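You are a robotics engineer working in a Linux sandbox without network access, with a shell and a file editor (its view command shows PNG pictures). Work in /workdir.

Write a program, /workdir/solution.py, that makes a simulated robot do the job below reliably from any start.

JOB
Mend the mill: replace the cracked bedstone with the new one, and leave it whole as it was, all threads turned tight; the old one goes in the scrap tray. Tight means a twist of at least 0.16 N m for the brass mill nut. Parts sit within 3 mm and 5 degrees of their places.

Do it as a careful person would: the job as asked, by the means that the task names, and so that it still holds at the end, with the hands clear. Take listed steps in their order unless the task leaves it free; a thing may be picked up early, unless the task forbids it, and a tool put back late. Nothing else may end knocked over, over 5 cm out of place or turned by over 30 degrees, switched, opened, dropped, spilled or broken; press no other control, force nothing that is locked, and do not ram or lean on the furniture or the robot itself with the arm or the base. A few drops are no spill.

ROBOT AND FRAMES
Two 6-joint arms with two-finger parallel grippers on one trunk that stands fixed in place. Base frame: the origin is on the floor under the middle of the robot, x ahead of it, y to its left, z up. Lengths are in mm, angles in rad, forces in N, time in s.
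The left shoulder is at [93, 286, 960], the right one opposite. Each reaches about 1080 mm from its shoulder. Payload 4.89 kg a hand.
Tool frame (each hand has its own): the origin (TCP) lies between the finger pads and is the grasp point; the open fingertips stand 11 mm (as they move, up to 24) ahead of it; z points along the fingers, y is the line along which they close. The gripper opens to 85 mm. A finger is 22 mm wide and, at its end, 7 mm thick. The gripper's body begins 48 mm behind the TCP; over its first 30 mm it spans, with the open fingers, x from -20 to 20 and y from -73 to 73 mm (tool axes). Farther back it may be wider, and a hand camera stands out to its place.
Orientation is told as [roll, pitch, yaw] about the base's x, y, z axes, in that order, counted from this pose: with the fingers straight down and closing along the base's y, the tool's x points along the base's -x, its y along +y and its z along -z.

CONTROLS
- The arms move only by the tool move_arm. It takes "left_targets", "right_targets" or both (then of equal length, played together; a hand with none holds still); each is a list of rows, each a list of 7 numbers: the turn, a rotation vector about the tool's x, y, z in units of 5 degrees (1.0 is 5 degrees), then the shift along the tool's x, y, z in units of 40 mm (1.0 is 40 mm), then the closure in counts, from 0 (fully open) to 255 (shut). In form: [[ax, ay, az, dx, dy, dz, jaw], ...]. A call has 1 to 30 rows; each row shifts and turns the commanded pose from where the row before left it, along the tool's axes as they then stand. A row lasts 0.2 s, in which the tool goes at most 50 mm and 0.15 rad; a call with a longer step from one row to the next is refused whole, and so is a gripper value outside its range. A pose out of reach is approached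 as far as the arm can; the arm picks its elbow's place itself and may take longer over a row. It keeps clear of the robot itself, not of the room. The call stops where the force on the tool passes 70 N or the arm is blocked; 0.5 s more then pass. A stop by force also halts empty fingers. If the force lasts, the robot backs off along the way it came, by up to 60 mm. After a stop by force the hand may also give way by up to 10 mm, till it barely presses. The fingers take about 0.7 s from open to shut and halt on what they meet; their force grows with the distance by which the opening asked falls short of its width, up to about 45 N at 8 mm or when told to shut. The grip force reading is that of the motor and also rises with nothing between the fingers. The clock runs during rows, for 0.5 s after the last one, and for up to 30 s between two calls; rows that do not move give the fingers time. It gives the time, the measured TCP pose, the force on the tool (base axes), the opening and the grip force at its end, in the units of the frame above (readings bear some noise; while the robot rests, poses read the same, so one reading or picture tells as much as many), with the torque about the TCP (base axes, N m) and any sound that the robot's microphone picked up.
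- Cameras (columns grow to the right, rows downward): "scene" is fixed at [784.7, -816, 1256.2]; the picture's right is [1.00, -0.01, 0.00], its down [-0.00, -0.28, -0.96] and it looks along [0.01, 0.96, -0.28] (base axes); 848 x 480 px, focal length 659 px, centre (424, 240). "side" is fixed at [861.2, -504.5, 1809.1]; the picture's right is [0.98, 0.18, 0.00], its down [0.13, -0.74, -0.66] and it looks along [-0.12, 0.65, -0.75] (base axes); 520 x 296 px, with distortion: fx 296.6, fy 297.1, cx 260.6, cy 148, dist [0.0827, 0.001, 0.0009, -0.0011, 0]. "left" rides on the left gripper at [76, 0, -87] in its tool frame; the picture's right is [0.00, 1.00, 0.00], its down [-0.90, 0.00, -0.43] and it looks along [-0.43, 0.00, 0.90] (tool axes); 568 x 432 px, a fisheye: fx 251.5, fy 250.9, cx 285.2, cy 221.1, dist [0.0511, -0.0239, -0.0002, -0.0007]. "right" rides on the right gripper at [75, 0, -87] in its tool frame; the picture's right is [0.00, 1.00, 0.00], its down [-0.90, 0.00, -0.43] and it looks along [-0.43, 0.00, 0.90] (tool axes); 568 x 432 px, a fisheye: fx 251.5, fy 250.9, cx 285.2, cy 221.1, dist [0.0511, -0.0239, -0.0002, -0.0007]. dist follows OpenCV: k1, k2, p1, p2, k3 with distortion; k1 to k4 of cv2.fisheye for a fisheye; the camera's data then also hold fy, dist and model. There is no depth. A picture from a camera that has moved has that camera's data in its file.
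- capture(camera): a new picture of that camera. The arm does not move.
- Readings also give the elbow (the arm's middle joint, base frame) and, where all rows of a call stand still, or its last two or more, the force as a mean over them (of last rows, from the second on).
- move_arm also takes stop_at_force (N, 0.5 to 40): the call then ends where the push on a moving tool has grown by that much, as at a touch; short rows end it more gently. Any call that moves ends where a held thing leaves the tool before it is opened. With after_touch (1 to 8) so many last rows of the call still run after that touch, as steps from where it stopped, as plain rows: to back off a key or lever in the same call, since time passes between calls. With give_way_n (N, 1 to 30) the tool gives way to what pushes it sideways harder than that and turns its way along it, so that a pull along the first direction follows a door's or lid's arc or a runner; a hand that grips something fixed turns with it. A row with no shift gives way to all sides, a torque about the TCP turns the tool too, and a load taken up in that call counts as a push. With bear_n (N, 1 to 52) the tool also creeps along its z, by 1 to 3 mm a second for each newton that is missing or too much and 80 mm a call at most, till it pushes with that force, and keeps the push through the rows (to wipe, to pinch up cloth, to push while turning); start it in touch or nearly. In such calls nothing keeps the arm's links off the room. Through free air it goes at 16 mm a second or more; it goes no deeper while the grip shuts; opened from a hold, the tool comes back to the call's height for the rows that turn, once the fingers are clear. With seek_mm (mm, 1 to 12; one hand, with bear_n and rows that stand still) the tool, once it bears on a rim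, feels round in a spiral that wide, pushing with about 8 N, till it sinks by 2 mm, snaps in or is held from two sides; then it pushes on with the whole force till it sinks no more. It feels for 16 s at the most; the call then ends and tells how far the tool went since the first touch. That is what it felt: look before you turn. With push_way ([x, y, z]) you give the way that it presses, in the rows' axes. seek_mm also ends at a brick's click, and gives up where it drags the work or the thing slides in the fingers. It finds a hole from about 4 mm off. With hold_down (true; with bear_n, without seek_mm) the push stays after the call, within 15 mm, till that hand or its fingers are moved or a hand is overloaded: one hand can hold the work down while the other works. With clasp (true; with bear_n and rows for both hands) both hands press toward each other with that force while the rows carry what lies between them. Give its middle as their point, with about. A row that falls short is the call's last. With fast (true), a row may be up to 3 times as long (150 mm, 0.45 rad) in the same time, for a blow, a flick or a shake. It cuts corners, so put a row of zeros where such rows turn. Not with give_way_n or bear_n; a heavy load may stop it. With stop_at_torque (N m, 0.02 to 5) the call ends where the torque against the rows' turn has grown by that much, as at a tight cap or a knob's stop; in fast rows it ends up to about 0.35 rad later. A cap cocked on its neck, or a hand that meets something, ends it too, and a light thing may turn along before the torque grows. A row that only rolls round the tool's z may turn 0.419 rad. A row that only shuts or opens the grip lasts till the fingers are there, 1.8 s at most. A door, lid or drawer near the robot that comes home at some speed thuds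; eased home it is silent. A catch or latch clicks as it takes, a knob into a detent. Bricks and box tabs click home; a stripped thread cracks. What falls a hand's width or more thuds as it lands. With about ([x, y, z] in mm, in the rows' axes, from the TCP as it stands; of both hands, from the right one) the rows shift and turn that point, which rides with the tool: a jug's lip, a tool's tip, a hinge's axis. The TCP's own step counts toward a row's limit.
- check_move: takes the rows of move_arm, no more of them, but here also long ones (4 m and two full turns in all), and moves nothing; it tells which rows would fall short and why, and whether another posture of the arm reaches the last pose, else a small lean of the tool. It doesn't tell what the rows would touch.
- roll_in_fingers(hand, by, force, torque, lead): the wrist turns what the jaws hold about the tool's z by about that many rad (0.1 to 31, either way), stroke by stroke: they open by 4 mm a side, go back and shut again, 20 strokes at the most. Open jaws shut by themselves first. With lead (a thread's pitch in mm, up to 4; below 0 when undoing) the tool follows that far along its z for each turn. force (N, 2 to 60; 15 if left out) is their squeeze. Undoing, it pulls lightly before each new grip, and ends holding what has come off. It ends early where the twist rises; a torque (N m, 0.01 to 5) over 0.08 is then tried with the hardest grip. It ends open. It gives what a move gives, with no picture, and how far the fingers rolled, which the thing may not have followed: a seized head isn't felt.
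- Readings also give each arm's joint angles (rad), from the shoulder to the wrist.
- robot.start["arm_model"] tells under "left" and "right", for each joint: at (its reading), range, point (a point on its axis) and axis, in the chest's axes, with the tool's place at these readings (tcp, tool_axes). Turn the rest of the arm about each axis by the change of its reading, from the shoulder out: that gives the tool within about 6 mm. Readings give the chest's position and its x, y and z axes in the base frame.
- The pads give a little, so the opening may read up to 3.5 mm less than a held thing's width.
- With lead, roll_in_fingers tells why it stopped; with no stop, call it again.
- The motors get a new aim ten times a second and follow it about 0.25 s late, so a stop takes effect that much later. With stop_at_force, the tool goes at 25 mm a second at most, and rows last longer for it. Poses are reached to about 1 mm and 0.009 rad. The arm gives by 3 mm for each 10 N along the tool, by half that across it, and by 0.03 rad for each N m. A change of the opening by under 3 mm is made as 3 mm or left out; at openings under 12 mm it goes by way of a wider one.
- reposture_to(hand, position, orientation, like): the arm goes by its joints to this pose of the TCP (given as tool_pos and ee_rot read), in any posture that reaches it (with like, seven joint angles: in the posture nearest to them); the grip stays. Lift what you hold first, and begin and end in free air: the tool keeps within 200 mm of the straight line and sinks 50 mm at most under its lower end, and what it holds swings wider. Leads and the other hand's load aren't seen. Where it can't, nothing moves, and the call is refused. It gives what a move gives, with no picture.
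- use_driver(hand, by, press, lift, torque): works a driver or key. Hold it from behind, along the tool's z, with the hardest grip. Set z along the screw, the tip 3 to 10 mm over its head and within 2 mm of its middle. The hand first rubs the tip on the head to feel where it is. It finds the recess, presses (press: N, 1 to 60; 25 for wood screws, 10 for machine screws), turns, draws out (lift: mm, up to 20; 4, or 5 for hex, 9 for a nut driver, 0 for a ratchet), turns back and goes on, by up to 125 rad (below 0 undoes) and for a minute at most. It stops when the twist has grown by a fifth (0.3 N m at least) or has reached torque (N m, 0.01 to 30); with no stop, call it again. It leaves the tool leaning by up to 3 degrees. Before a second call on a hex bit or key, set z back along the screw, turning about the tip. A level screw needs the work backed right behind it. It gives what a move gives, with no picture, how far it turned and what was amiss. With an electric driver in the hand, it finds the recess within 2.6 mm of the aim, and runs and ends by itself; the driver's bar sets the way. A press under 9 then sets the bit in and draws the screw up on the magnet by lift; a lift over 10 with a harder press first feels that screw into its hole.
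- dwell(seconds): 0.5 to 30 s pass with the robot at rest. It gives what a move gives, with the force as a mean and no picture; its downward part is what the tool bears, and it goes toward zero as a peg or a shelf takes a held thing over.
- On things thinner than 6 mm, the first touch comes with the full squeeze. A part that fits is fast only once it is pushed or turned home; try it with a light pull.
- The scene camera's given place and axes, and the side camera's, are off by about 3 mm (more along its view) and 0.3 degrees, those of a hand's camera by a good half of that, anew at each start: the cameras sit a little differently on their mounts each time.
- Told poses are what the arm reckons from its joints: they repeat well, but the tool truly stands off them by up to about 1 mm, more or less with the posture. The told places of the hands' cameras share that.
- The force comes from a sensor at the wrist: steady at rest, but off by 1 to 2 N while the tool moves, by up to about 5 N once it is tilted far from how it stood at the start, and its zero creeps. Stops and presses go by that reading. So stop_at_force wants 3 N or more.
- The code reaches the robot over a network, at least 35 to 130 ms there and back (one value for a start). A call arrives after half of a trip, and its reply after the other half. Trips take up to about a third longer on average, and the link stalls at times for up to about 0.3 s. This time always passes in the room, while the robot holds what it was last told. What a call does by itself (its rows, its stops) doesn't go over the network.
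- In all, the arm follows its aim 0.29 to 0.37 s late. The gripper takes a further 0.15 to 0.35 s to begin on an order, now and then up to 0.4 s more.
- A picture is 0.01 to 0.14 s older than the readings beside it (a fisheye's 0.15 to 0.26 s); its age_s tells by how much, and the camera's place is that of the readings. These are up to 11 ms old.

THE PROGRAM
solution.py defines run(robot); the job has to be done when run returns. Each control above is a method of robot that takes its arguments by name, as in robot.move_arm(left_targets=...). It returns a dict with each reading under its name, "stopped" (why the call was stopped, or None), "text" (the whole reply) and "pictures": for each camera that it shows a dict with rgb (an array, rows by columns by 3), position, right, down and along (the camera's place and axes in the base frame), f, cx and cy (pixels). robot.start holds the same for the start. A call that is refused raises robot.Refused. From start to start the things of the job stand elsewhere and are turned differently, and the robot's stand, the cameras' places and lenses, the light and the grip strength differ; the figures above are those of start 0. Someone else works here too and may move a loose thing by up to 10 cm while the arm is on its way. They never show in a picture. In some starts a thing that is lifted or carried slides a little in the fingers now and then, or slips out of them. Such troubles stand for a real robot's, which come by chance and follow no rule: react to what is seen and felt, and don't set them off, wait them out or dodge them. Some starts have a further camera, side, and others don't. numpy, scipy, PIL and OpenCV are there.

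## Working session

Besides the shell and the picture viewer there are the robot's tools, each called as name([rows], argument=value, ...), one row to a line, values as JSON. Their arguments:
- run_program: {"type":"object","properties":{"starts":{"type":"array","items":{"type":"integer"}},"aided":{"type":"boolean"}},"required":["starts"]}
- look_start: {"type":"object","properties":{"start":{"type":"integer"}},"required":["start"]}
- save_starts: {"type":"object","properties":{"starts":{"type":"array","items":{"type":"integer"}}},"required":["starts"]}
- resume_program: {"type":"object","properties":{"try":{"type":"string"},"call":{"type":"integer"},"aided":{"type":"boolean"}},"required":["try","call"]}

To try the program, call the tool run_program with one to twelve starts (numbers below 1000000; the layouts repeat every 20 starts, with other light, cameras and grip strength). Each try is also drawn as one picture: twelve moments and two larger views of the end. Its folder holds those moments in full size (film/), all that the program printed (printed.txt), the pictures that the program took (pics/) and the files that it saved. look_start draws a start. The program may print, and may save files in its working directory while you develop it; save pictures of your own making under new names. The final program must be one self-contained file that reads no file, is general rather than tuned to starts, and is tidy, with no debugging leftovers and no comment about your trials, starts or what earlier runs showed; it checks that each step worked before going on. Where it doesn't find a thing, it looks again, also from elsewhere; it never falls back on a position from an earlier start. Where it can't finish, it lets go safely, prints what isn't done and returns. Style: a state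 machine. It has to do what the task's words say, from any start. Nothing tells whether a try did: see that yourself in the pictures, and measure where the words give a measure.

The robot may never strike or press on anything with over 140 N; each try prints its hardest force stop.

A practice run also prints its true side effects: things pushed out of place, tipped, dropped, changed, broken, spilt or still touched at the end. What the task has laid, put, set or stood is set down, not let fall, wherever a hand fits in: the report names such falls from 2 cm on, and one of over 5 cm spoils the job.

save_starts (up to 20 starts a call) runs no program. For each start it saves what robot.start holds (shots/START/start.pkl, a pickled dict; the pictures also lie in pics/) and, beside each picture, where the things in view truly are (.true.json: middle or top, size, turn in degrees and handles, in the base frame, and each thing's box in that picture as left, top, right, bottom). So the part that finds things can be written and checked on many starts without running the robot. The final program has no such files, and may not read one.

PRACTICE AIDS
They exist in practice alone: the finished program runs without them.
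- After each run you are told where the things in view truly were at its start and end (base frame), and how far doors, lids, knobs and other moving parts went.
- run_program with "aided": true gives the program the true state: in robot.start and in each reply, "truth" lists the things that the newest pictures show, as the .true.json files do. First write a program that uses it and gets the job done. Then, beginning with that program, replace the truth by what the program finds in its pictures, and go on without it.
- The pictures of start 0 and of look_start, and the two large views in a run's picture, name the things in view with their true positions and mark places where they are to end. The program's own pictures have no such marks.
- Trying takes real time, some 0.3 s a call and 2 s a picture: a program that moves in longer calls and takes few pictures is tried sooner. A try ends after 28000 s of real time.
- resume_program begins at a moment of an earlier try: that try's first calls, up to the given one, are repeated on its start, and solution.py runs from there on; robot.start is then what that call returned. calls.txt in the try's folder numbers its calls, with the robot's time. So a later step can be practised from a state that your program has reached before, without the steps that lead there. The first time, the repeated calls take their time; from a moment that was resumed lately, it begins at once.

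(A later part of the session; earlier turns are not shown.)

View /workdir/v/z0.png

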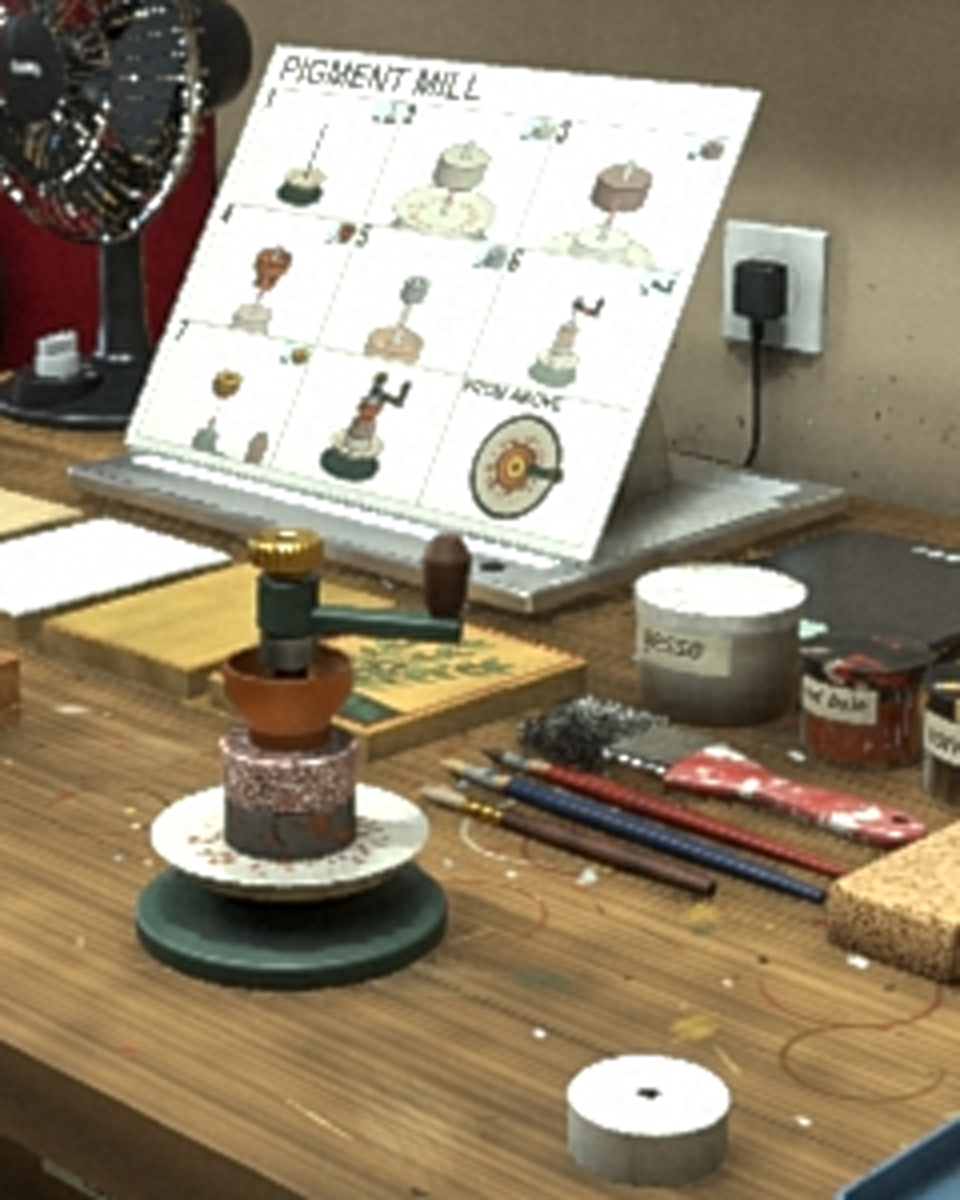

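View /workdir/v/scenes0.png

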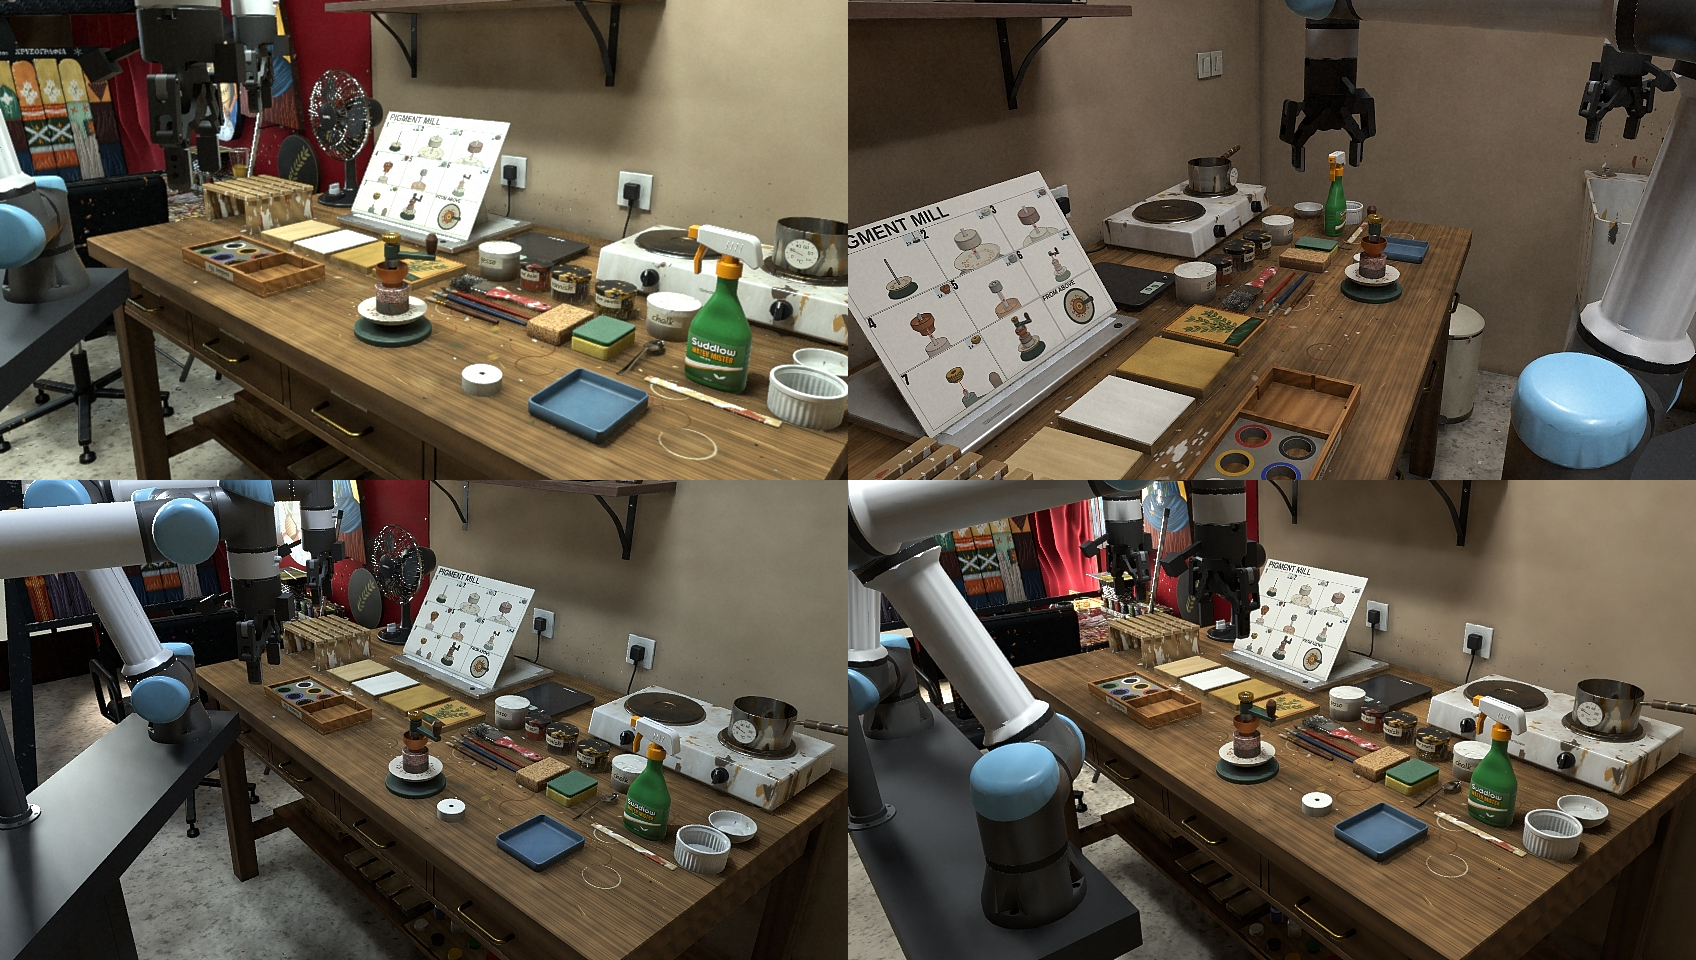

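View /workdir/v/scenes1.png

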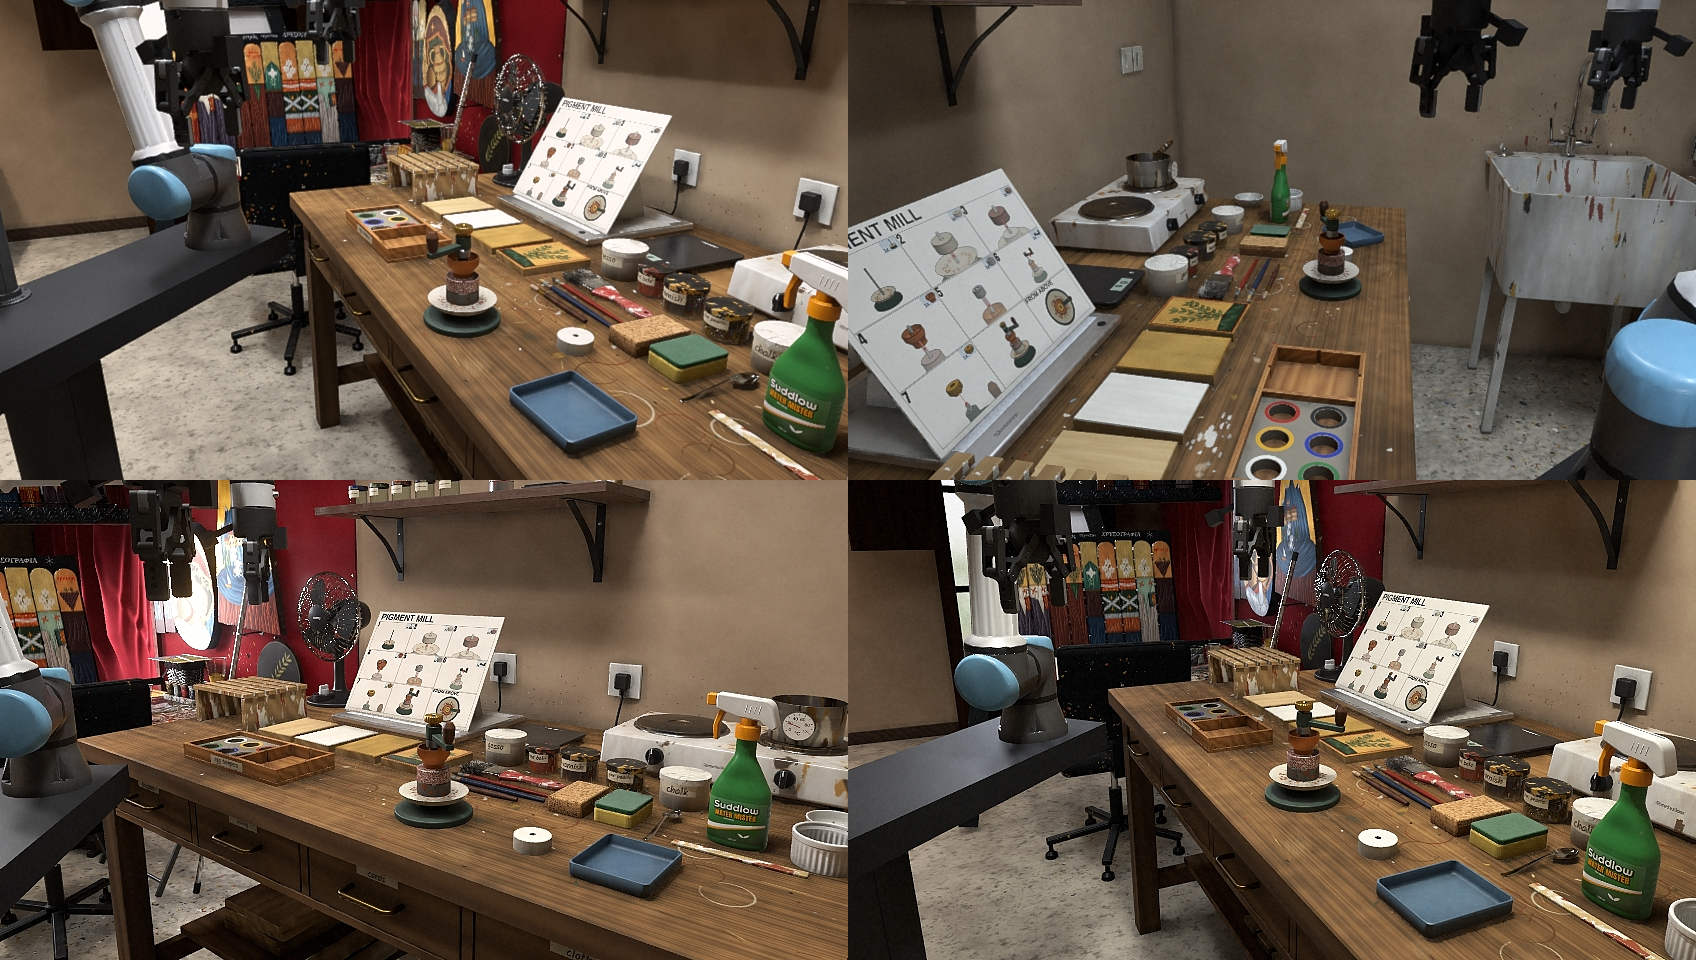

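```bash
cd /workdir; python3 -c "
import pickle, json, glob, numpy as np
for s in (18,19):
    T={}
    for f in glob.glob(f'shots/{s}/pics/*.true.json'):
        for t in json.load(open(f))['things']:
            T[t['name']]=t
    for n,t in T.items(): print(s,t)
"
```

```text
18 {'name': 'green mill', 'centre': [556.0, -206.0, 884.0], 'size': [132.0, 132.0, 168.0], 'yaw': -128.0, 'tilt': 0, 'foot_top_z': [800.0, 968.0], 'box': [179, 200, 240, 261]}
18 {'name': 'bedstone', 'centre': [536.0, -423.0, 811.0], 'size': [56.0, 56.0, 22.0], 'yaw': -30.0, 'tilt': 0, 'foot_top_z': [800.0, 822.0], 'box': [113, 209, 136, 235]}
18 {'name': 'red runner stone', 'centre': [556.0, -206.0, 873.0], 'size': [56.0, 56.0, 22.0], 'yaw': -128.0, 'tilt': 0, 'foot_top_z': [862.0, 884.0], 'box': [186, 230, 216, 256]}
18 {'name': 'copper hopper', 'centre': [556.0, -206.0, 901.0], 'size': [54.0, 54.0, 34.0], 'yaw': -128.0, 'tilt': 0, 'foot_top_z': [884.0, 918.0], 'box': [180, 239, 210, 269]}
18 {'name': 'steel collar', 'centre': [556.0, -206.0, 925.0], 'size': [24.0, 24.0, 14.0], 'yaw': -128.0, 'tilt': 0, 'foot_top_z': [918.0, 932.0], 'box': [187, 251, 200, 261]}
18 {'name': 'green crank', 'centre': [537.0, -231.0, 953.0], 'size': [87.0, 26.0, 44.0], 'yaw': -128.0, 'tilt': 3, 'foot_top_z': [929.0, 977.0], 'box': [146, 236, 199, 265]}
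18 {'name': 'brass mill nut', 'centre': [556.0, -206.0, 963.0], 'size': [30.0, 30.0, 16.0], 'yaw': -128.0, 'tilt': 0, 'foot_top_z': [955.0, 971.0]}
18 {'name': 'cracked bedstone', 'centre': [556.0, -206.0, 851.0], 'size': [56.0, 56.0, 22.0], 'yaw': -128.0, 'tilt': 0, 'foot_top_z': [840.0, 862.0], 'box': [191, 225, 218, 245]}
18 {'name': 'scrap', 'top': [580.0, -655.0, 804.0], 'size': [124.0, 104.0], 'yaw': 0.0}
18 {'name': 'scrap tray', 'centre': [580.0, -655.0, 811.0], 'size': [130.0, 110.0, 22.0], 'yaw': 0.0, 'tilt': 0, 'foot_top_z': [800.0, 822.0], 'box': [48, 213, 88, 259]}
18 {'name': 'water mister trigger', 'centre': [775.0, -704.0, 980.0], 'handles': [[775.0, -698.0, 975.0]], 'moves': 'turns', 'axis': [-1.0, 0.0, 0.0], 'pivot': [775.0, -709.0, 1003.0], 'now': -0.0, 'shut_open': [0.0, 20.0], 'box': [43, 313, 60, 333]}
19 {'name': 'green mill', 'centre': [675.0, 313.0, 884.0], 'size': [132.0, 132.0, 168.0], 'yaw': -83.0, 'tilt': 0, 'foot_top_z': [800.0, 968.0], 'box': [142, 211, 211, 295]}
19 {'name': 'bedstone', 'centre': [728.0, 156.0, 811.0], 'size': [56.0, 56.0, 22.0], 'yaw': -99.0, 'tilt': 0, 'foot_top_z': [800.0, 822.0], 'box': [114, 246, 138, 272]}
19 {'name': 'red runner stone', 'centre': [675.0, 313.0, 873.0], 'size': [56.0, 56.0, 22.0], 'yaw': -83.0, 'tilt': 0, 'foot_top_z': [862.0, 884.0], 'box': [152, 242, 182, 261]}
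19 {'name': 'copper hopper', 'centre': [675.0, 313.0, 901.0], 'size': [54.0, 54.0, 34.0], 'yaw': -83.0, 'tilt': 0, 'foot_top_z': [884.0, 918.0], 'box': [144, 252, 174, 275]}
19 {'name': 'steel collar', 'centre': [675.0, 313.0, 925.0], 'size': [24.0, 24.0, 14.0], 'yaw': -83.0, 'tilt': 0, 'foot_top_z': [918.0, 932.0], 'box': [151, 266, 162, 273]}
19 {'name': 'green crank', 'centre': [679.0, 282.0, 953.0], 'size': [87.0, 26.0, 44.0], 'yaw': -83.0, 'tilt': 3, 'foot_top_z': [929.0, 977.0], 'box': [111, 267, 160, 300]}
19 {'name': 'brass mill nut', 'centre': [675.0, 313.0, 963.0], 'size': [30.0, 30.0, 16.0], 'yaw': -83.0, 'tilt': 0, 'foot_top_z': [955.0, 971.0], 'box': [137, 279, 154, 297]}
19 {'name': 'cracked bedstone', 'centre': [675.0, 313.0, 851.0], 'size': [56.0, 56.0, 22.0], 'yaw': -83.0, 'tilt': 0, 'foot_top_z': [840.0, 862.0], 'box': [161, 236, 187, 254]}
19 {'name': 'scrap', 'top': [857.0, 72.0, 804.0], 'size': [124.0, 104.0], 'yaw': 1.0}
19 {'name': 'gilded panel', 'centre': [594.0, 700.0, 809.0], 'size': [120.0, 160.0, 18.0], 'yaw': -44.0, 'tilt': 0, 'foot_top_z': [800.0, 818.0], 'box': [319, 152, 414, 251]}
19 {'name': 'beech paint case', 'centre': [332.0, 629.0, 817.0], 'size': [320.0, 150.0, 35.0], 'yaw': -45.0, 'tilt': 0, 'foot_top_z': [800.0, 835.0], 'box': [236, -34, 461, 166]}
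19 {'name': 'finished olive panel', 'centre': [693.0, 601.0, 809.0], 'size': [120.0, 160.0, 18.0], 'yaw': -47.0, 'tilt': 0, 'foot_top_z': [800.0, 818.0], 'box': [267, 203, 362, 288]}
19 {'name': 'gessoed panel', 'centre': [495.0, 799.0, 809.0], 'size': [120.0, 160.0, 18.0], 'yaw': -46.0, 'tilt': 0, 'foot_top_z': [800.0, 818.0], 'box': [371, 98, 464, 208]}
```

```bash
cd /workdir; python3 -c "
import cv2, numpy as np
im=cv2.imread('shots/1/pics/000_scene.png')
cv2.imwrite('v/z1.png',cv2.resize(im[160:440,0:290],None,fx=4,fy=4,interpolation=cv2.INTER_CUBIC))
ims=[cv2.resize(cv2.imread(f'shots/{s}/pics/000_scene.png'),(565,320),interpolation=cv2.INTER_AREA) for s in range(8,20)]
cv2.imwrite('v/scenesB.png',np.vstack([np.hstack(ims[3*k:3*k+3]) for k in range(4)]))
"
```

```text
(no output)
```

View /workdir/v/z1.png

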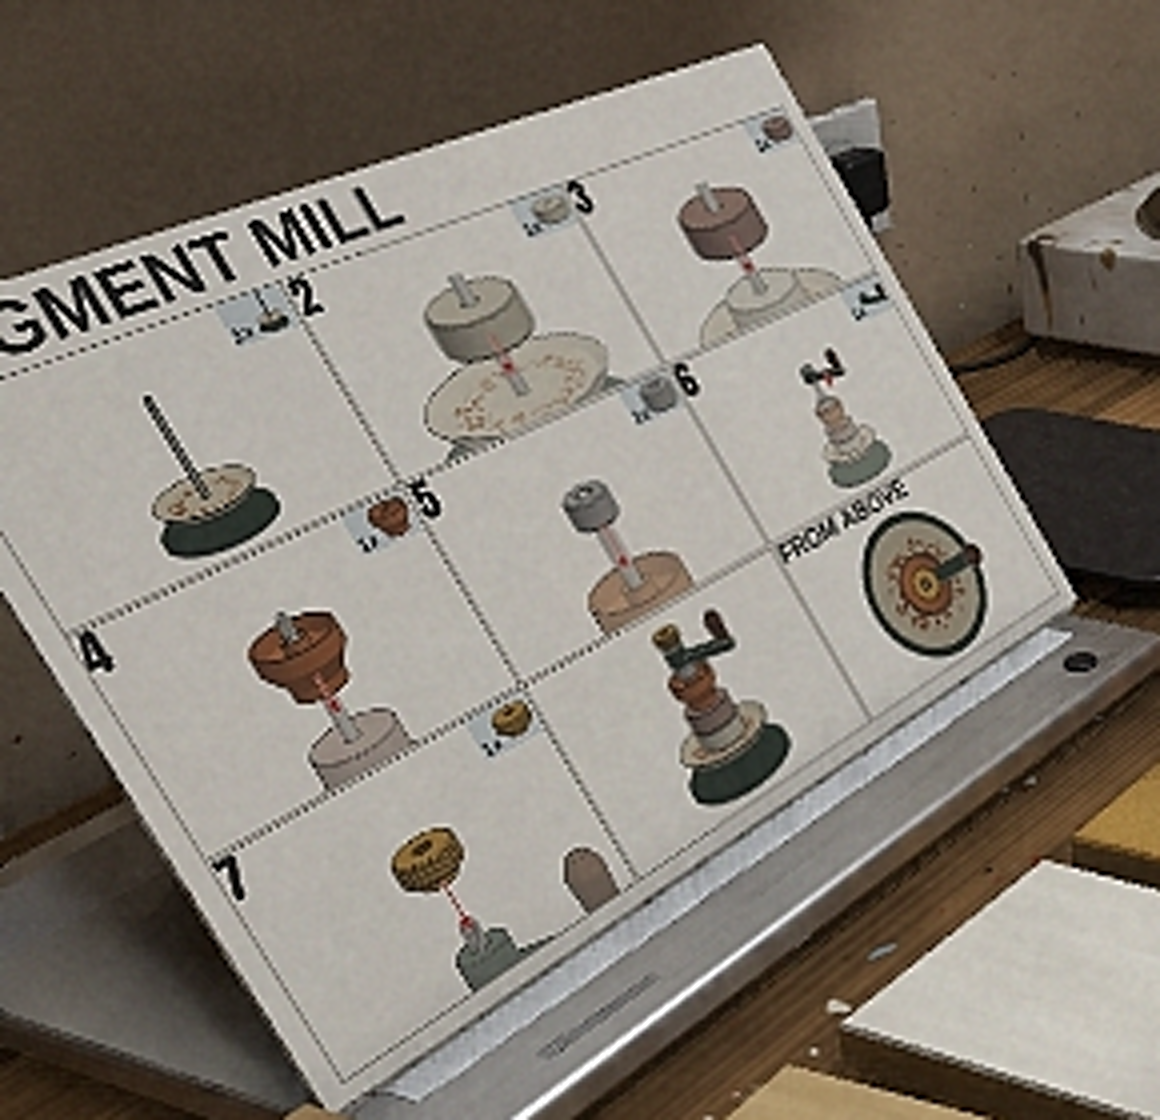

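View /workdir/v/scenesB.png

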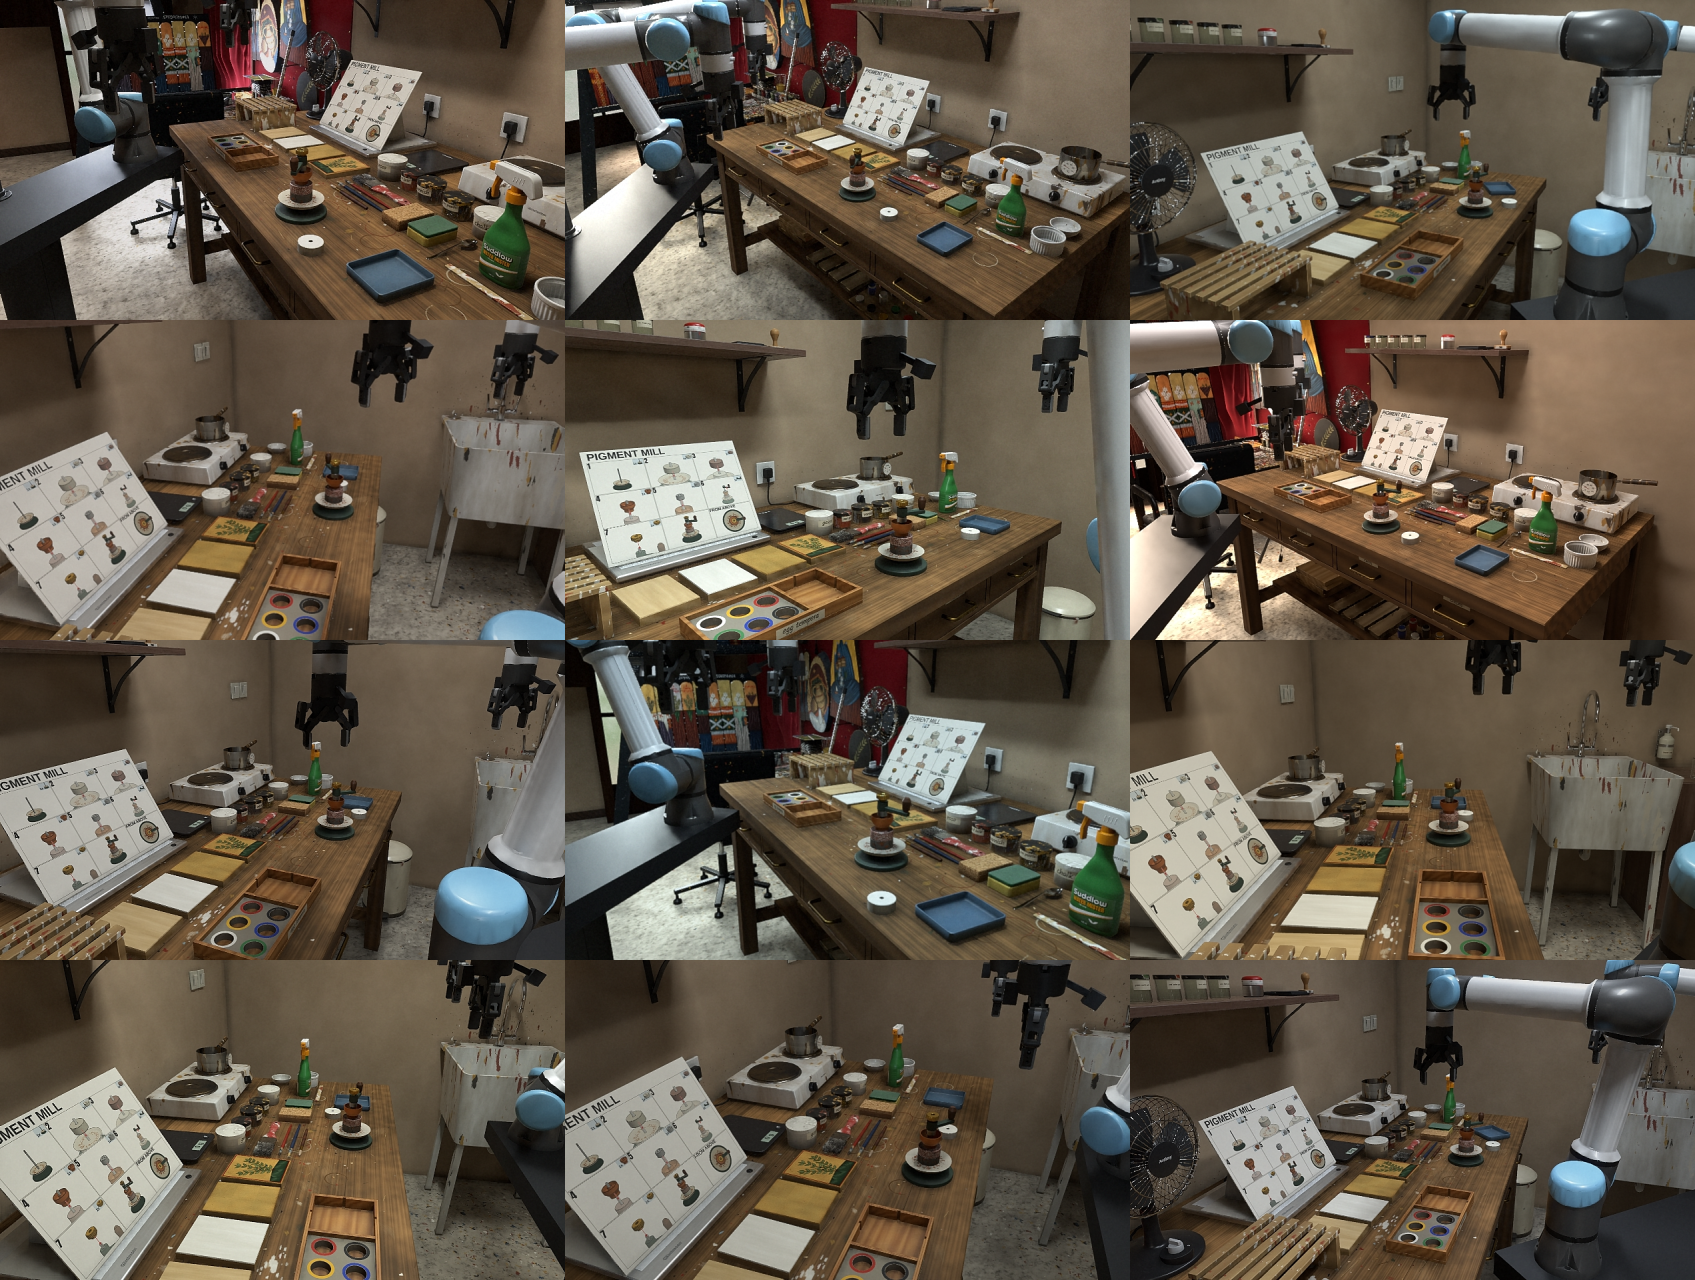

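```bash
mkdir -p /workdir/dev && cd /workdir/dev && cat > xlib.py <<'EOF'
import math, pickle
import numpy as np, cv2
from scipy.spatial.transform import Rotation as Rot
R0 = np.diag([-1.0, 1.0, -1.0])
UP = np.array([0, 0, 1.0])
def tool_axes(azimuth, lean=0.0):
    return Rot.from_euler('xyz', [0, -lean, azimuth]).as_matrix() @ R0
class Bot:
    def __init__(s, robot):
        s.r = robot; s.last = dict(robot.start); s.jaw = {'left': 0, 'right': 0}; s.n = 0; s.log=[]
    def upd(s, rep):
        s.last.update(rep); s.log.append({k:v for k,v in rep.items() if k!='pictures'}); return rep
    def pose(s, h):
        return np.array(s.last[h+'_tool_pos'], float), Rot.from_euler('xyz', s.last[h+'_ee_rot']).as_matrix() @ R0
    def rows(s, h, p, R, jaw, step=45.0, turn=0.14):
        p0, Ra = s.pose(h)
        if R is None: R = Ra
        rv = Rot.from_matrix(Ra.T @ R).as_rotvec()
        n = max(1, math.ceil(np.linalg.norm(p-p0)/step), math.ceil(np.linalg.norm(rv)/turn))
        out = []; Rc = Ra
        for i in range(n):
            out.append([*(rv/n/math.radians(5)), *(Rc.T @ (p-p0)/n/40), jaw])
            Rc = Rc @ Rot.from_rotvec(rv/n).as_matrix()
        return [[float(x) for x in r] for r in out]
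    def go(s, h, p, R=None, jaw=None, step=45.0, turn=0.14, still=0, **kw):
        if jaw is not None: s.jaw[h] = jaw
        rows = s.rows(h, np.array(p, float), R, s.jaw[h], step, turn) + [[0,0,0,0,0,0,s.jaw[h]]]*still
        for i in range(0, len(rows), 30):
            rep = s.upd(s.r.move_arm(**{h+'_targets': rows[i:i+30]}, **kw))
            if rep['stopped']: break
        return rep
    def grip(s, h, jaw):
        s.jaw[h] = jaw
        return s.upd(s.r.move_arm(**{h+'_targets': [[0,0,0,0,0,0,jaw]]}))
    def show(s, h, tag=''):
        L = s.last
        print(tag, 't', L['t'], L[h+'_tool_pos'], L[h+'_ee_rot'], 'F', L[h+'_wrist_force'], 'T', L[h+'_ft_torque'], 'open', L[h+'_opening'], L[h+'_grip_force'], L.get('stopped'))
    def snap(s, cam, name):
        rep = s.r.capture(camera=cam)
        d = dict(rep['pictures'][cam]); d['truth'] = rep.get('truth'); d['state'] = {k:v for k,v in s.last.items() if k not in('pictures','truth')}
        pickle.dump(d, open(name+'.pkl', 'wb'))
        return d
def thing(rep, name):
    for t in rep['truth']:
        if t['name'] == name: return t
EOF
cat > e1.py <<'EOF'
def run(robot):
    b = Bot(robot)
    m = np.array(thing(robot.start, 'green mill')['centre'][:2]+[0.0])
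    az = math.atan2(m[1]-420, m[0]-60)+0.19
    rep = b.go('left', m+[0,0,1150], tool_axes(az))
    print(list(rep), list(rep.get('pictures', {}))); print(rep['text'])
    b.snap('left', 'a1')
    b.go('left', m+[0,0,1030], tool_axes(az)); b.show('left')
    rep=robot.capture(camera='left'); print(list(rep)); print(rep['text'])
    b.snap('left', 'a2')
    u = np.array([math.cos(az), math.sin(az), 0])
    # right hand looks at the left gripper from the side
    b.go('right', m+[-30,-290,1080], tool_axes(math.radians(80), math.radians(55))); b.show('right')
    b.snap('right', 'a3')
    b.go('right', m+[-30,-150,930], tool_axes(math.radians(80), math.radians(45))); b.show('right')
    b.snap('right', 'a4')
    b.go('right', m+[-30,-290,1080]); 
    b.go('left', m+[0,0,1030], jaw=120); b.show('left','jaw120')
    b.go('left', m+[0,0,981], step=20); b.show('left')
    b.snap('left', 'a5'); b.snap('right','a6')
    rep = b.upd(robot.roll_in_fingers(hand='left', by=-6.28, force=30, lead=-1.25)); print(rep['text']); print(list(rep))
    d=b.snap('left','a7'); print(d['truth'])
    for i in range(3):
        rep = b.upd(robot.roll_in_fingers(hand='left', by=-12.56, force=20, lead=-1.25)); b.show('left'); print(rep['text'].split('chest axes')[-1])
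        d=b.snap('left','a8_%d'%i); print([(t['name'],t['centre'],t['yaw'],t['tilt']) for t in d['truth'] if 'mill' in t['name'] or 'crank' in t['name']])
        if rep['left_opening']<32: break
    b.go('left', m+[0,0,1030], step=10); b.show('left')
    b.snap('left', 'a9'); b.snap('right','a10')
EOF
cat xlib.py e1.py > ../solution.py
```

```text
(no output)
```

run_program(starts=[0], aided=true)

```text
start 0: the program ran to its end; ended at 269 s after 25 calls; force stops 0; side effects: none; picture: runs/002_start0/film.png
truly, at the start (base frame, mm): green mill middle [750.0, 206.0, 884.0], turned -8.0 degrees; bedstone middle [881.0, 14.0, 811.0], turned -64.0 degrees; red runner stone middle [750.0, 206.0, 873.0], turned -8.0 degrees; copper hopper middle [750.0, 206.0, 901.0], turned -8.0 degrees; steel collar middle [750.0, 206.0, 925.0], turned -8.0 degrees; green crank middle [781.0, 202.0, 953.0], turned -8.0 degrees; brass mill nut middle [750.0, 206.0, 963.0], turned -8.0 degrees; cracked bedstone middle [750.0, 206.0, 851.0], turned -8.0 degrees; scrap top [1015.0, -53.0, 804.0], turned 45.0 degrees; beech paint case middle [438.0, 523.0, 817.0], turned -45.0 degrees; gilded panel middle [700.0, 594.0, 809.0], turned -44.0 degrees
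truly, at the end (base frame, mm): green mill middle [750.0, 206.0, 884.0], turned -8.0 degrees; bedstone middle [881.0, 14.0, 811.0], turned -64.0 degrees; red runner stone middle [750.0, 206.0, 873.0], turned -8.0 degrees; copper hopper middle [750.0, 206.0, 901.0], turned -8.0 degrees; steel collar middle [750.0, 206.0, 925.0], turned -8.0 degrees; green crank middle [781.0, 202.0, 952.0], turned -8.0 degrees; brass mill nut middle [750.0, 206.0, 970.0], turned -180.0 degrees; cracked bedstone middle [750.0, 206.0, 851.0], turned -8.0 degrees; scrap top [1015.0, -53.0, 804.0], turned 45.0 degrees; agate burnisher middle [868.0, 289.0, 806.0], turned 135.0 degrees; varnish brush middle [898.0, 300.0, 806.0], turned 135.0 degrees; bole brush middle [916.0, 322.0, 805.0], turned 135.0 degrees; flat gesso brush middle [951.0, 357.0, 808.0], turned 135.0 degrees; sanding block middle [1032.0, 198.0, 815.0], turned 45.0 degrees; finished olive panel middle [799.0, 495.0, 809.0], turned -47.0 degrees; card drawer middle [825.0, 263.0, 670.0], slid to 0.0 (shut 0.0, open 340.0)
truly, parts that move: card drawer slides from 0 (shut) to 340 (open) mm: 0 at the start, 0 to 0 on the way, 0 at the end
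'name': 'cracked bedstone', 'centre': [750.0, 206.0, 851.0], 'size': [56.0, 56.0, 22.0], 'yaw': -8.0, 'tilt': 0, 'foot_top_z': [840.0, 862.0]}, {'name': 'scrap', 'top': [1015.0, -53.0, 804.0], 'size': [124.0, 104.0], 'yaw': 45.0}, {'name': 'agate burnisher', 'centre': [868.0, 289.0, 806.0], 'size': [176.0, 12.0, 12.0], 'yaw': 135.0, 'tilt': 1, 'foot_top_z': [799.0, 813.0]}, {'name': 'varnish brush', 'centre': [898.0, 300.0, 806.0], 'size': [225.0, 12.0, 12.0], 'yaw': 135.0, 'tilt': 1, 'foot_top_z': [798.0, 813.0]}, {'name': 'bole brush', 'centre': [916.0, 322.0, 805.0], 'size': [220.0, 11.0, 11.0], 'yaw': 135.0, 'tilt': 1, 'foot_top_z': [799.0, 812.0]}, {'name': 'flat gesso brush', 'centre': [951.0, 357.0, 808.0], 'size': [220.0, 51.0, 17.0], 'yaw': 135.0, 'tilt': 0, 'foot_top_z': [800.0, 817.0], 'handles': [[997.0, 312.0, 808.0]]}, {'name': 'card drawer', 'centre': [825.0, 263.0, 670.0], 'handles': [[657.0, 94.0, 693.0]], 'moves': 'slides', 'axis': [-0.71, -0.71, 0.0], 'now': 0.0, 'shut_open': [0.0, 340.0]}, {'name': 'sanding block', 'centre': [1032.0, 198.0, 815.0], 'size': [110.0, 62.0, 30.0], 'yaw': 45.0, 'tilt': 0, 'foot_top_z': [800.0, 830.0]}, {'name': 'finished olive panel', 'centre': [799.0, 495.0, 809.0], 'size': [120.0, 160.0, 18.0], 'yaw': -47.0, 'tilt': 0, 'foot_top_z': [800.0, 818.0]}]
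 t 131.4 [750.4, 206.4, 985.9] [-0.014, 0.016, -0.125] F [-0.2, 0.4, -0.3] T [-0.05, -0.02, 0.01] open 44.9 0.1 None
: [[1.0, 0.0, 0.0], [0.0, 1.0, 0.0], [0.0, 0.0, 1.0]]
fingers rolled: -12.566
strokes: 6
[('green mill', [750.0, 206.0, 884.0], -8.0, 0), ('green crank', [781.0, 202.0, 952.0], -8.0, 5), ('brass mill nut', [750.0, 206.0, 967.0], -8.0, 0)]
 t 199.7 [750.7, 206.4, 988.6] [-0.021, 0.021, -0.133] F [-0.5, 0.0, -0.3] T [0.0, -0.07, 0.02] open 44.9 0.2 None
: [[1.0, 0.0, 0.0], [0.0, 1.0, 0.0], [0.0, 0.0, 1.0]]
fingers rolled: -12.566
strokes: 6
[('green mill', [750.0, 206.0, 884.0], -8.0, 0), ('green crank', [781.0, 202.0, 952.0], -8.0, 5), ('brass mill nut', [750.0, 206.0, 969.0], -10.0, 0)]
 t 266.9 [750.9, 206.6, 990.6] [0.007, 0.031, 0.611] F [0.1, 0.5, -0.3] T [-0.07, 0.03, 0.02] open 44.9 0.1 None
: [[1.0, 0.0, 0.0], [0.0, 1.0, 0.0], [0.0, 0.0, 1.0]]
fingers rolled: -9.896
strokes: 6
[('green mill', [750.0, 206.0, 884.0], -8.0, 0), ('green crank', [781.0, 202.0, 952.0], -8.0, 5), ('brass mill nut', [750.0, 206.0, 970.0], -180.0, 0)]
 t 268.5 [749.6, 205.6, 1029.9] [0.007, 0.031, 0.611] F [-0.3, 0.1, -0.5] T [0.0, -0.01, -0.01] open 44.9 0.0 None
```

```bash
cd /workdir/runs/002_start0; ls . pics film | tr '\n' ' '; cut -c1-400 printed.txt | grep -v -E '^(right_|chest|left_elbow)' | head -60; cut -c1-150 calls.txt | head -30
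```

```text
.: a1.pkl a10.pkl a2.pkl a3.pkl a4.pkl a5.pkl a6.pkl a7.pkl a8_0.pkl a8_1.pkl a8_2.pkl a9.pkl calls.txt film film.png pics printed.txt solution.py  film: 00_0s.png 01_5s.png 02_5s.png 03_11s.png 04_16s.png 05_65s.png 06_65s.png 07_131s.png 08_200s.png 09_267s.png 10_267s.png 11_269s.png  pics: 000_left.json 000_left.png 000_right.json 000_right.png 000_scene.json 000_scene.png 000_side.json 000_side.png 002_left.json 002_left.png 005_left.json 005_left.png 006_left.json 006_left.png 008_right.json 008_right.png 011_right.json 011_right.png 016_left.json 016_left.png 017_right.json 017_right.png 020_left.json 020_left.png 023_left.json 023_left.png 026_left.json 026_left.png 029_left.json 029_left.png 031_left.json 031_left.png 032_right.json 032_right.png ['stopped', 'text', 't', 'left_tool_pos', 'left_ee_rot', 'left_wrist_force', 'left_ft_torque', 'left_opening', 'left_grip_force', 'left_joint angles', 'left_elbow', 'right_tool_pos', 'right_ee_rot', 'right_wrist_force', 'right_ft_torque', 'right_opening', 'right_grip_force', 'right_joint angles', 'right_elbow', "left joints allow a turn about the tool's z of", 'chest position', 'chest axes', 'trut
t: 3.0
left_tool_pos: [749.7, 206.7, 1151.2]
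left_ee_rot: [0.001, -0.004, -0.11]
left_wrist_force: [0.0, 0.0, 0.1]
left_ft_torque: [0.01, -0.01, 0.0]
left_opening: 85.3
left_grip_force: 0.1
left_joint angles: [0.113, 0.553, 0.0, 0.834, 1.391, 1.573, 0.003]
left joints allow a turn about the tool's z of: [2.967, -2.967]
 t 5.2 [750.3, 205.1, 1029.5] [0.004, 0.004, -0.11] F [0.5, 0.4, 0.4] T [-0.07, 0.08, -0.01] open 85.3 0.1 None
['stopped', 'text', 'taken', 'truth', 'pictures']
taken
 t 8.4 [720.4, -84.1, 1080.4] [-0.002, -0.962, 1.396] F [-2.8, -1.2, 1.0] T [-0.11, -0.18, -0.34] open 85.3 0.0 None
 t 11.1 [718.8, 54.6, 929.2] [0.002, -0.782, 1.4] F [-2.3, -0.9, 0.9] T [-0.07, -0.21, -0.27] open 85.3 0.1 None
jaw120 t 15.2 [750.3, 205.4, 1029.5] [0.002, 0.004, -0.11] F [-0.1, 0.0, 0.1] T [-0.01, 0.0, -0.01] open 45.2 0.1 None
 t 16.5 [749.6, 206.2, 981.3] [0.002, 0.004, -0.11] F [-0.5, -0.1, 0.3] T [0.02, -0.06, -0.01] open 45.2 0.1 None
t: 64.6
left_tool_pos: [750.4, 206.4, 983.1]
left_ee_rot: [-0.004, 0.004, -0.117]
left_wrist_force: [0.0, 0.1, -0.1]
left_mean force: [-0.01, -0.13, -0.14]
left_ft_torque: [-0.01, 0.01, 0.0]
left_opening: 44.9
left_grip_force: 0.0
left_joint angles: [0.113, 0.571, 0.0, 1.236, 1.803, 1.567, -0.003]
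fingers rolled: -6.283
strokes: 5
['stopped', 'text', 't', 'left_tool_pos', 'left_ee_rot', 'left_wrist_force', 'left_mean force', 'left_ft_torque', 'left_opening', 'left_grip_force', 'left_joint angles', 'left_elbow', 'right_tool_pos', 'right_ee_rot', 'right_wrist_force', 'right_mean force', 'right_ft_torque', 'right_opening', 'right_grip_force', 'right_joint angles', 'right_elbow', 'chest position', 'chest axes', 'fingers rolled'
[{'name': 'green mill', 'centre': [750.0, 206.0, 884.0], 'size': [132.0, 132.0, 168.0], 'yaw': -8.0, 'tilt': 0, 'foot_top_z': [800.0, 968.0]}, {'name': 'bedstone', 'centre': [881.0, 14.0, 811.0], 'size': [56.0, 56.0, 22.0], 'yaw': -64.0, 'tilt': 0, 'foot_top_z': [800.0, 822.0]}, {'name': 'red runner stone', 'centre': [750.0, 206.0, 873.0], 'size': [56.0, 56.0, 22.0], 'yaw': -8.0, 'tilt': 0, 'foot_
 t 131.4 [750.4, 206.4, 985.9] [-0.014, 0.016, -0.125] F [-0.2, 0.4, -0.3] T [-0.05, -0.02, 0.01] open 44.9 0.1 None
: [[1.0, 0.0, 0.0], [0.0, 1.0, 0.0], [0.0, 0.0, 1.0]]
fingers rolled: -12.566
strokes: 6
[('green mill', [750.0, 206.0, 884.0], -8.0, 0), ('green crank', [781.0, 202.0, 952.0], -8.0, 5), ('brass mill nut', [750.0, 206.0, 967.0], -8.0, 0)]
 t 199.7 [750.7, 206.4, 988.6] [-0.021, 0.021, -0.133] F [-0.5, 0.0, -0.3] T [0.0, -0.07, 0.02] open 44.9 0.2 None
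: [[1.0, 0.0, 0.0], [0.0, 1.0, 0.0], [0.0, 0.0, 1.0]]
fingers rolled: -12.566
strokes: 6
[('green mill', [750.0, 206.0, 884.0], -8.0, 0), ('green crank', [781.0, 202.0, 952.0], -8.0, 5), ('brass mill nut', [750.0, 206.0, 969.0], -10.0, 0)]
 t 266.9 [750.9, 206.6, 990.6] [0.007, 0.031, 0.611] F [0.1, 0.5, -0.3] T [-0.07, 0.03, 0.02] open 44.9 0.1 None
: [[1.0, 0.0, 0.0], [0.0, 1.0, 0.0], [0.0, 0.0, 1.0]]
fingers rolled: -9.896
strokes: 6
[('green mill', [750.0, 206.0, 884.0], -8.0, 0), ('green crank', [781.0, 202.0, 952.0], -8.0, 5), ('brass mill nut', [750.0, 206.0, 970.0], -180.0, 0)]
 t 268.5 [749.6, 205.6, 1029.9] [0.007, 0.031, 0.611] F [-0.3, 0.1, -0.5] T [0.0, -0.01, -0.01] open 44.9 0.0 None
1 3.0 s move_arm
2 3.0 s capture
3 5.2 s move_arm
4 5.3 s capture
5 5.3 s capture
6 8.4 s move_arm
7 8.5 s capture
8 11.1 s move_arm
9 11.1 s capture
10 13.7 s move_arm
11 15.2 s move_arm
12 16.5 s move_arm
13 16.6 s capture
14 16.6 s capture
15 64.6 s roll_in_fingers
16 64.7 s capture
17 131.4 s roll_in_fingers
18 131.5 s capture
19 199.7 s roll_in_fingers
20 199.8 s capture
21 266.9 s roll_in_fingers
22 267.0 s capture
23 268.5 s move_arm
24 268.5 s capture
25 268.6 s capture
```

```bash
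cd /workdir; cat > dev/mont.py <<'EOF'
import sys, cv2, numpy as np, pickle
# usage: mont.py out cols scale [crop x0,y0,x1,y1] files...
out, cols, sc = sys.argv[1], int(sys.argv[2]), float(sys.argv[3])
a = sys.argv[4:]; crop=None
ims=[]
for f in a:
    if f.count(',')==3: crop=[int(x) for x in f.split(',')]; continue
    im = cv2.imread(f) if f.endswith('png') else pickle.load(open(f,'rb'))['rgb'][:,:,::-1]
    if crop: im=im[crop[1]:crop[3],crop[0]:crop[2]]
    im=cv2.resize(np.ascontiguousarray(im),None,fx=sc,fy=sc,interpolation=cv2.INTER_CUBIC if sc>1 else cv2.INTER_AREA)
    cv2.putText(im,f.split('/')[-1][:-4],(3,12),0,0.45,(0,255,255),1)
    ims.append(im)
H=max(i.shape[0] for i in ims); W=max(i.shape[1] for i in ims)
ims=[cv2.copyMakeBorder(i,0,H-i.shape[0],0,W-i.shape[1],0) for i in ims]
while len(ims)%cols: ims.append(np.zeros_like(ims[0]))
cv2.imwrite(out,np.vstack([np.hstack(ims[i:i+cols]) for i in range(0,len(ims),cols)]))
EOF
cd runs/002_start0; python3 ../../dev/mont.py ../../v/m.png 3 1 a1.pkl a2.pkl a3.pkl a4.pkl a6.pkl a9.pkl; python3 ../../dev/mont.py ../../v/m2.png 2 3 170,100,400,400 a4.pkl a2.pkl
```

```text
(no output)
```

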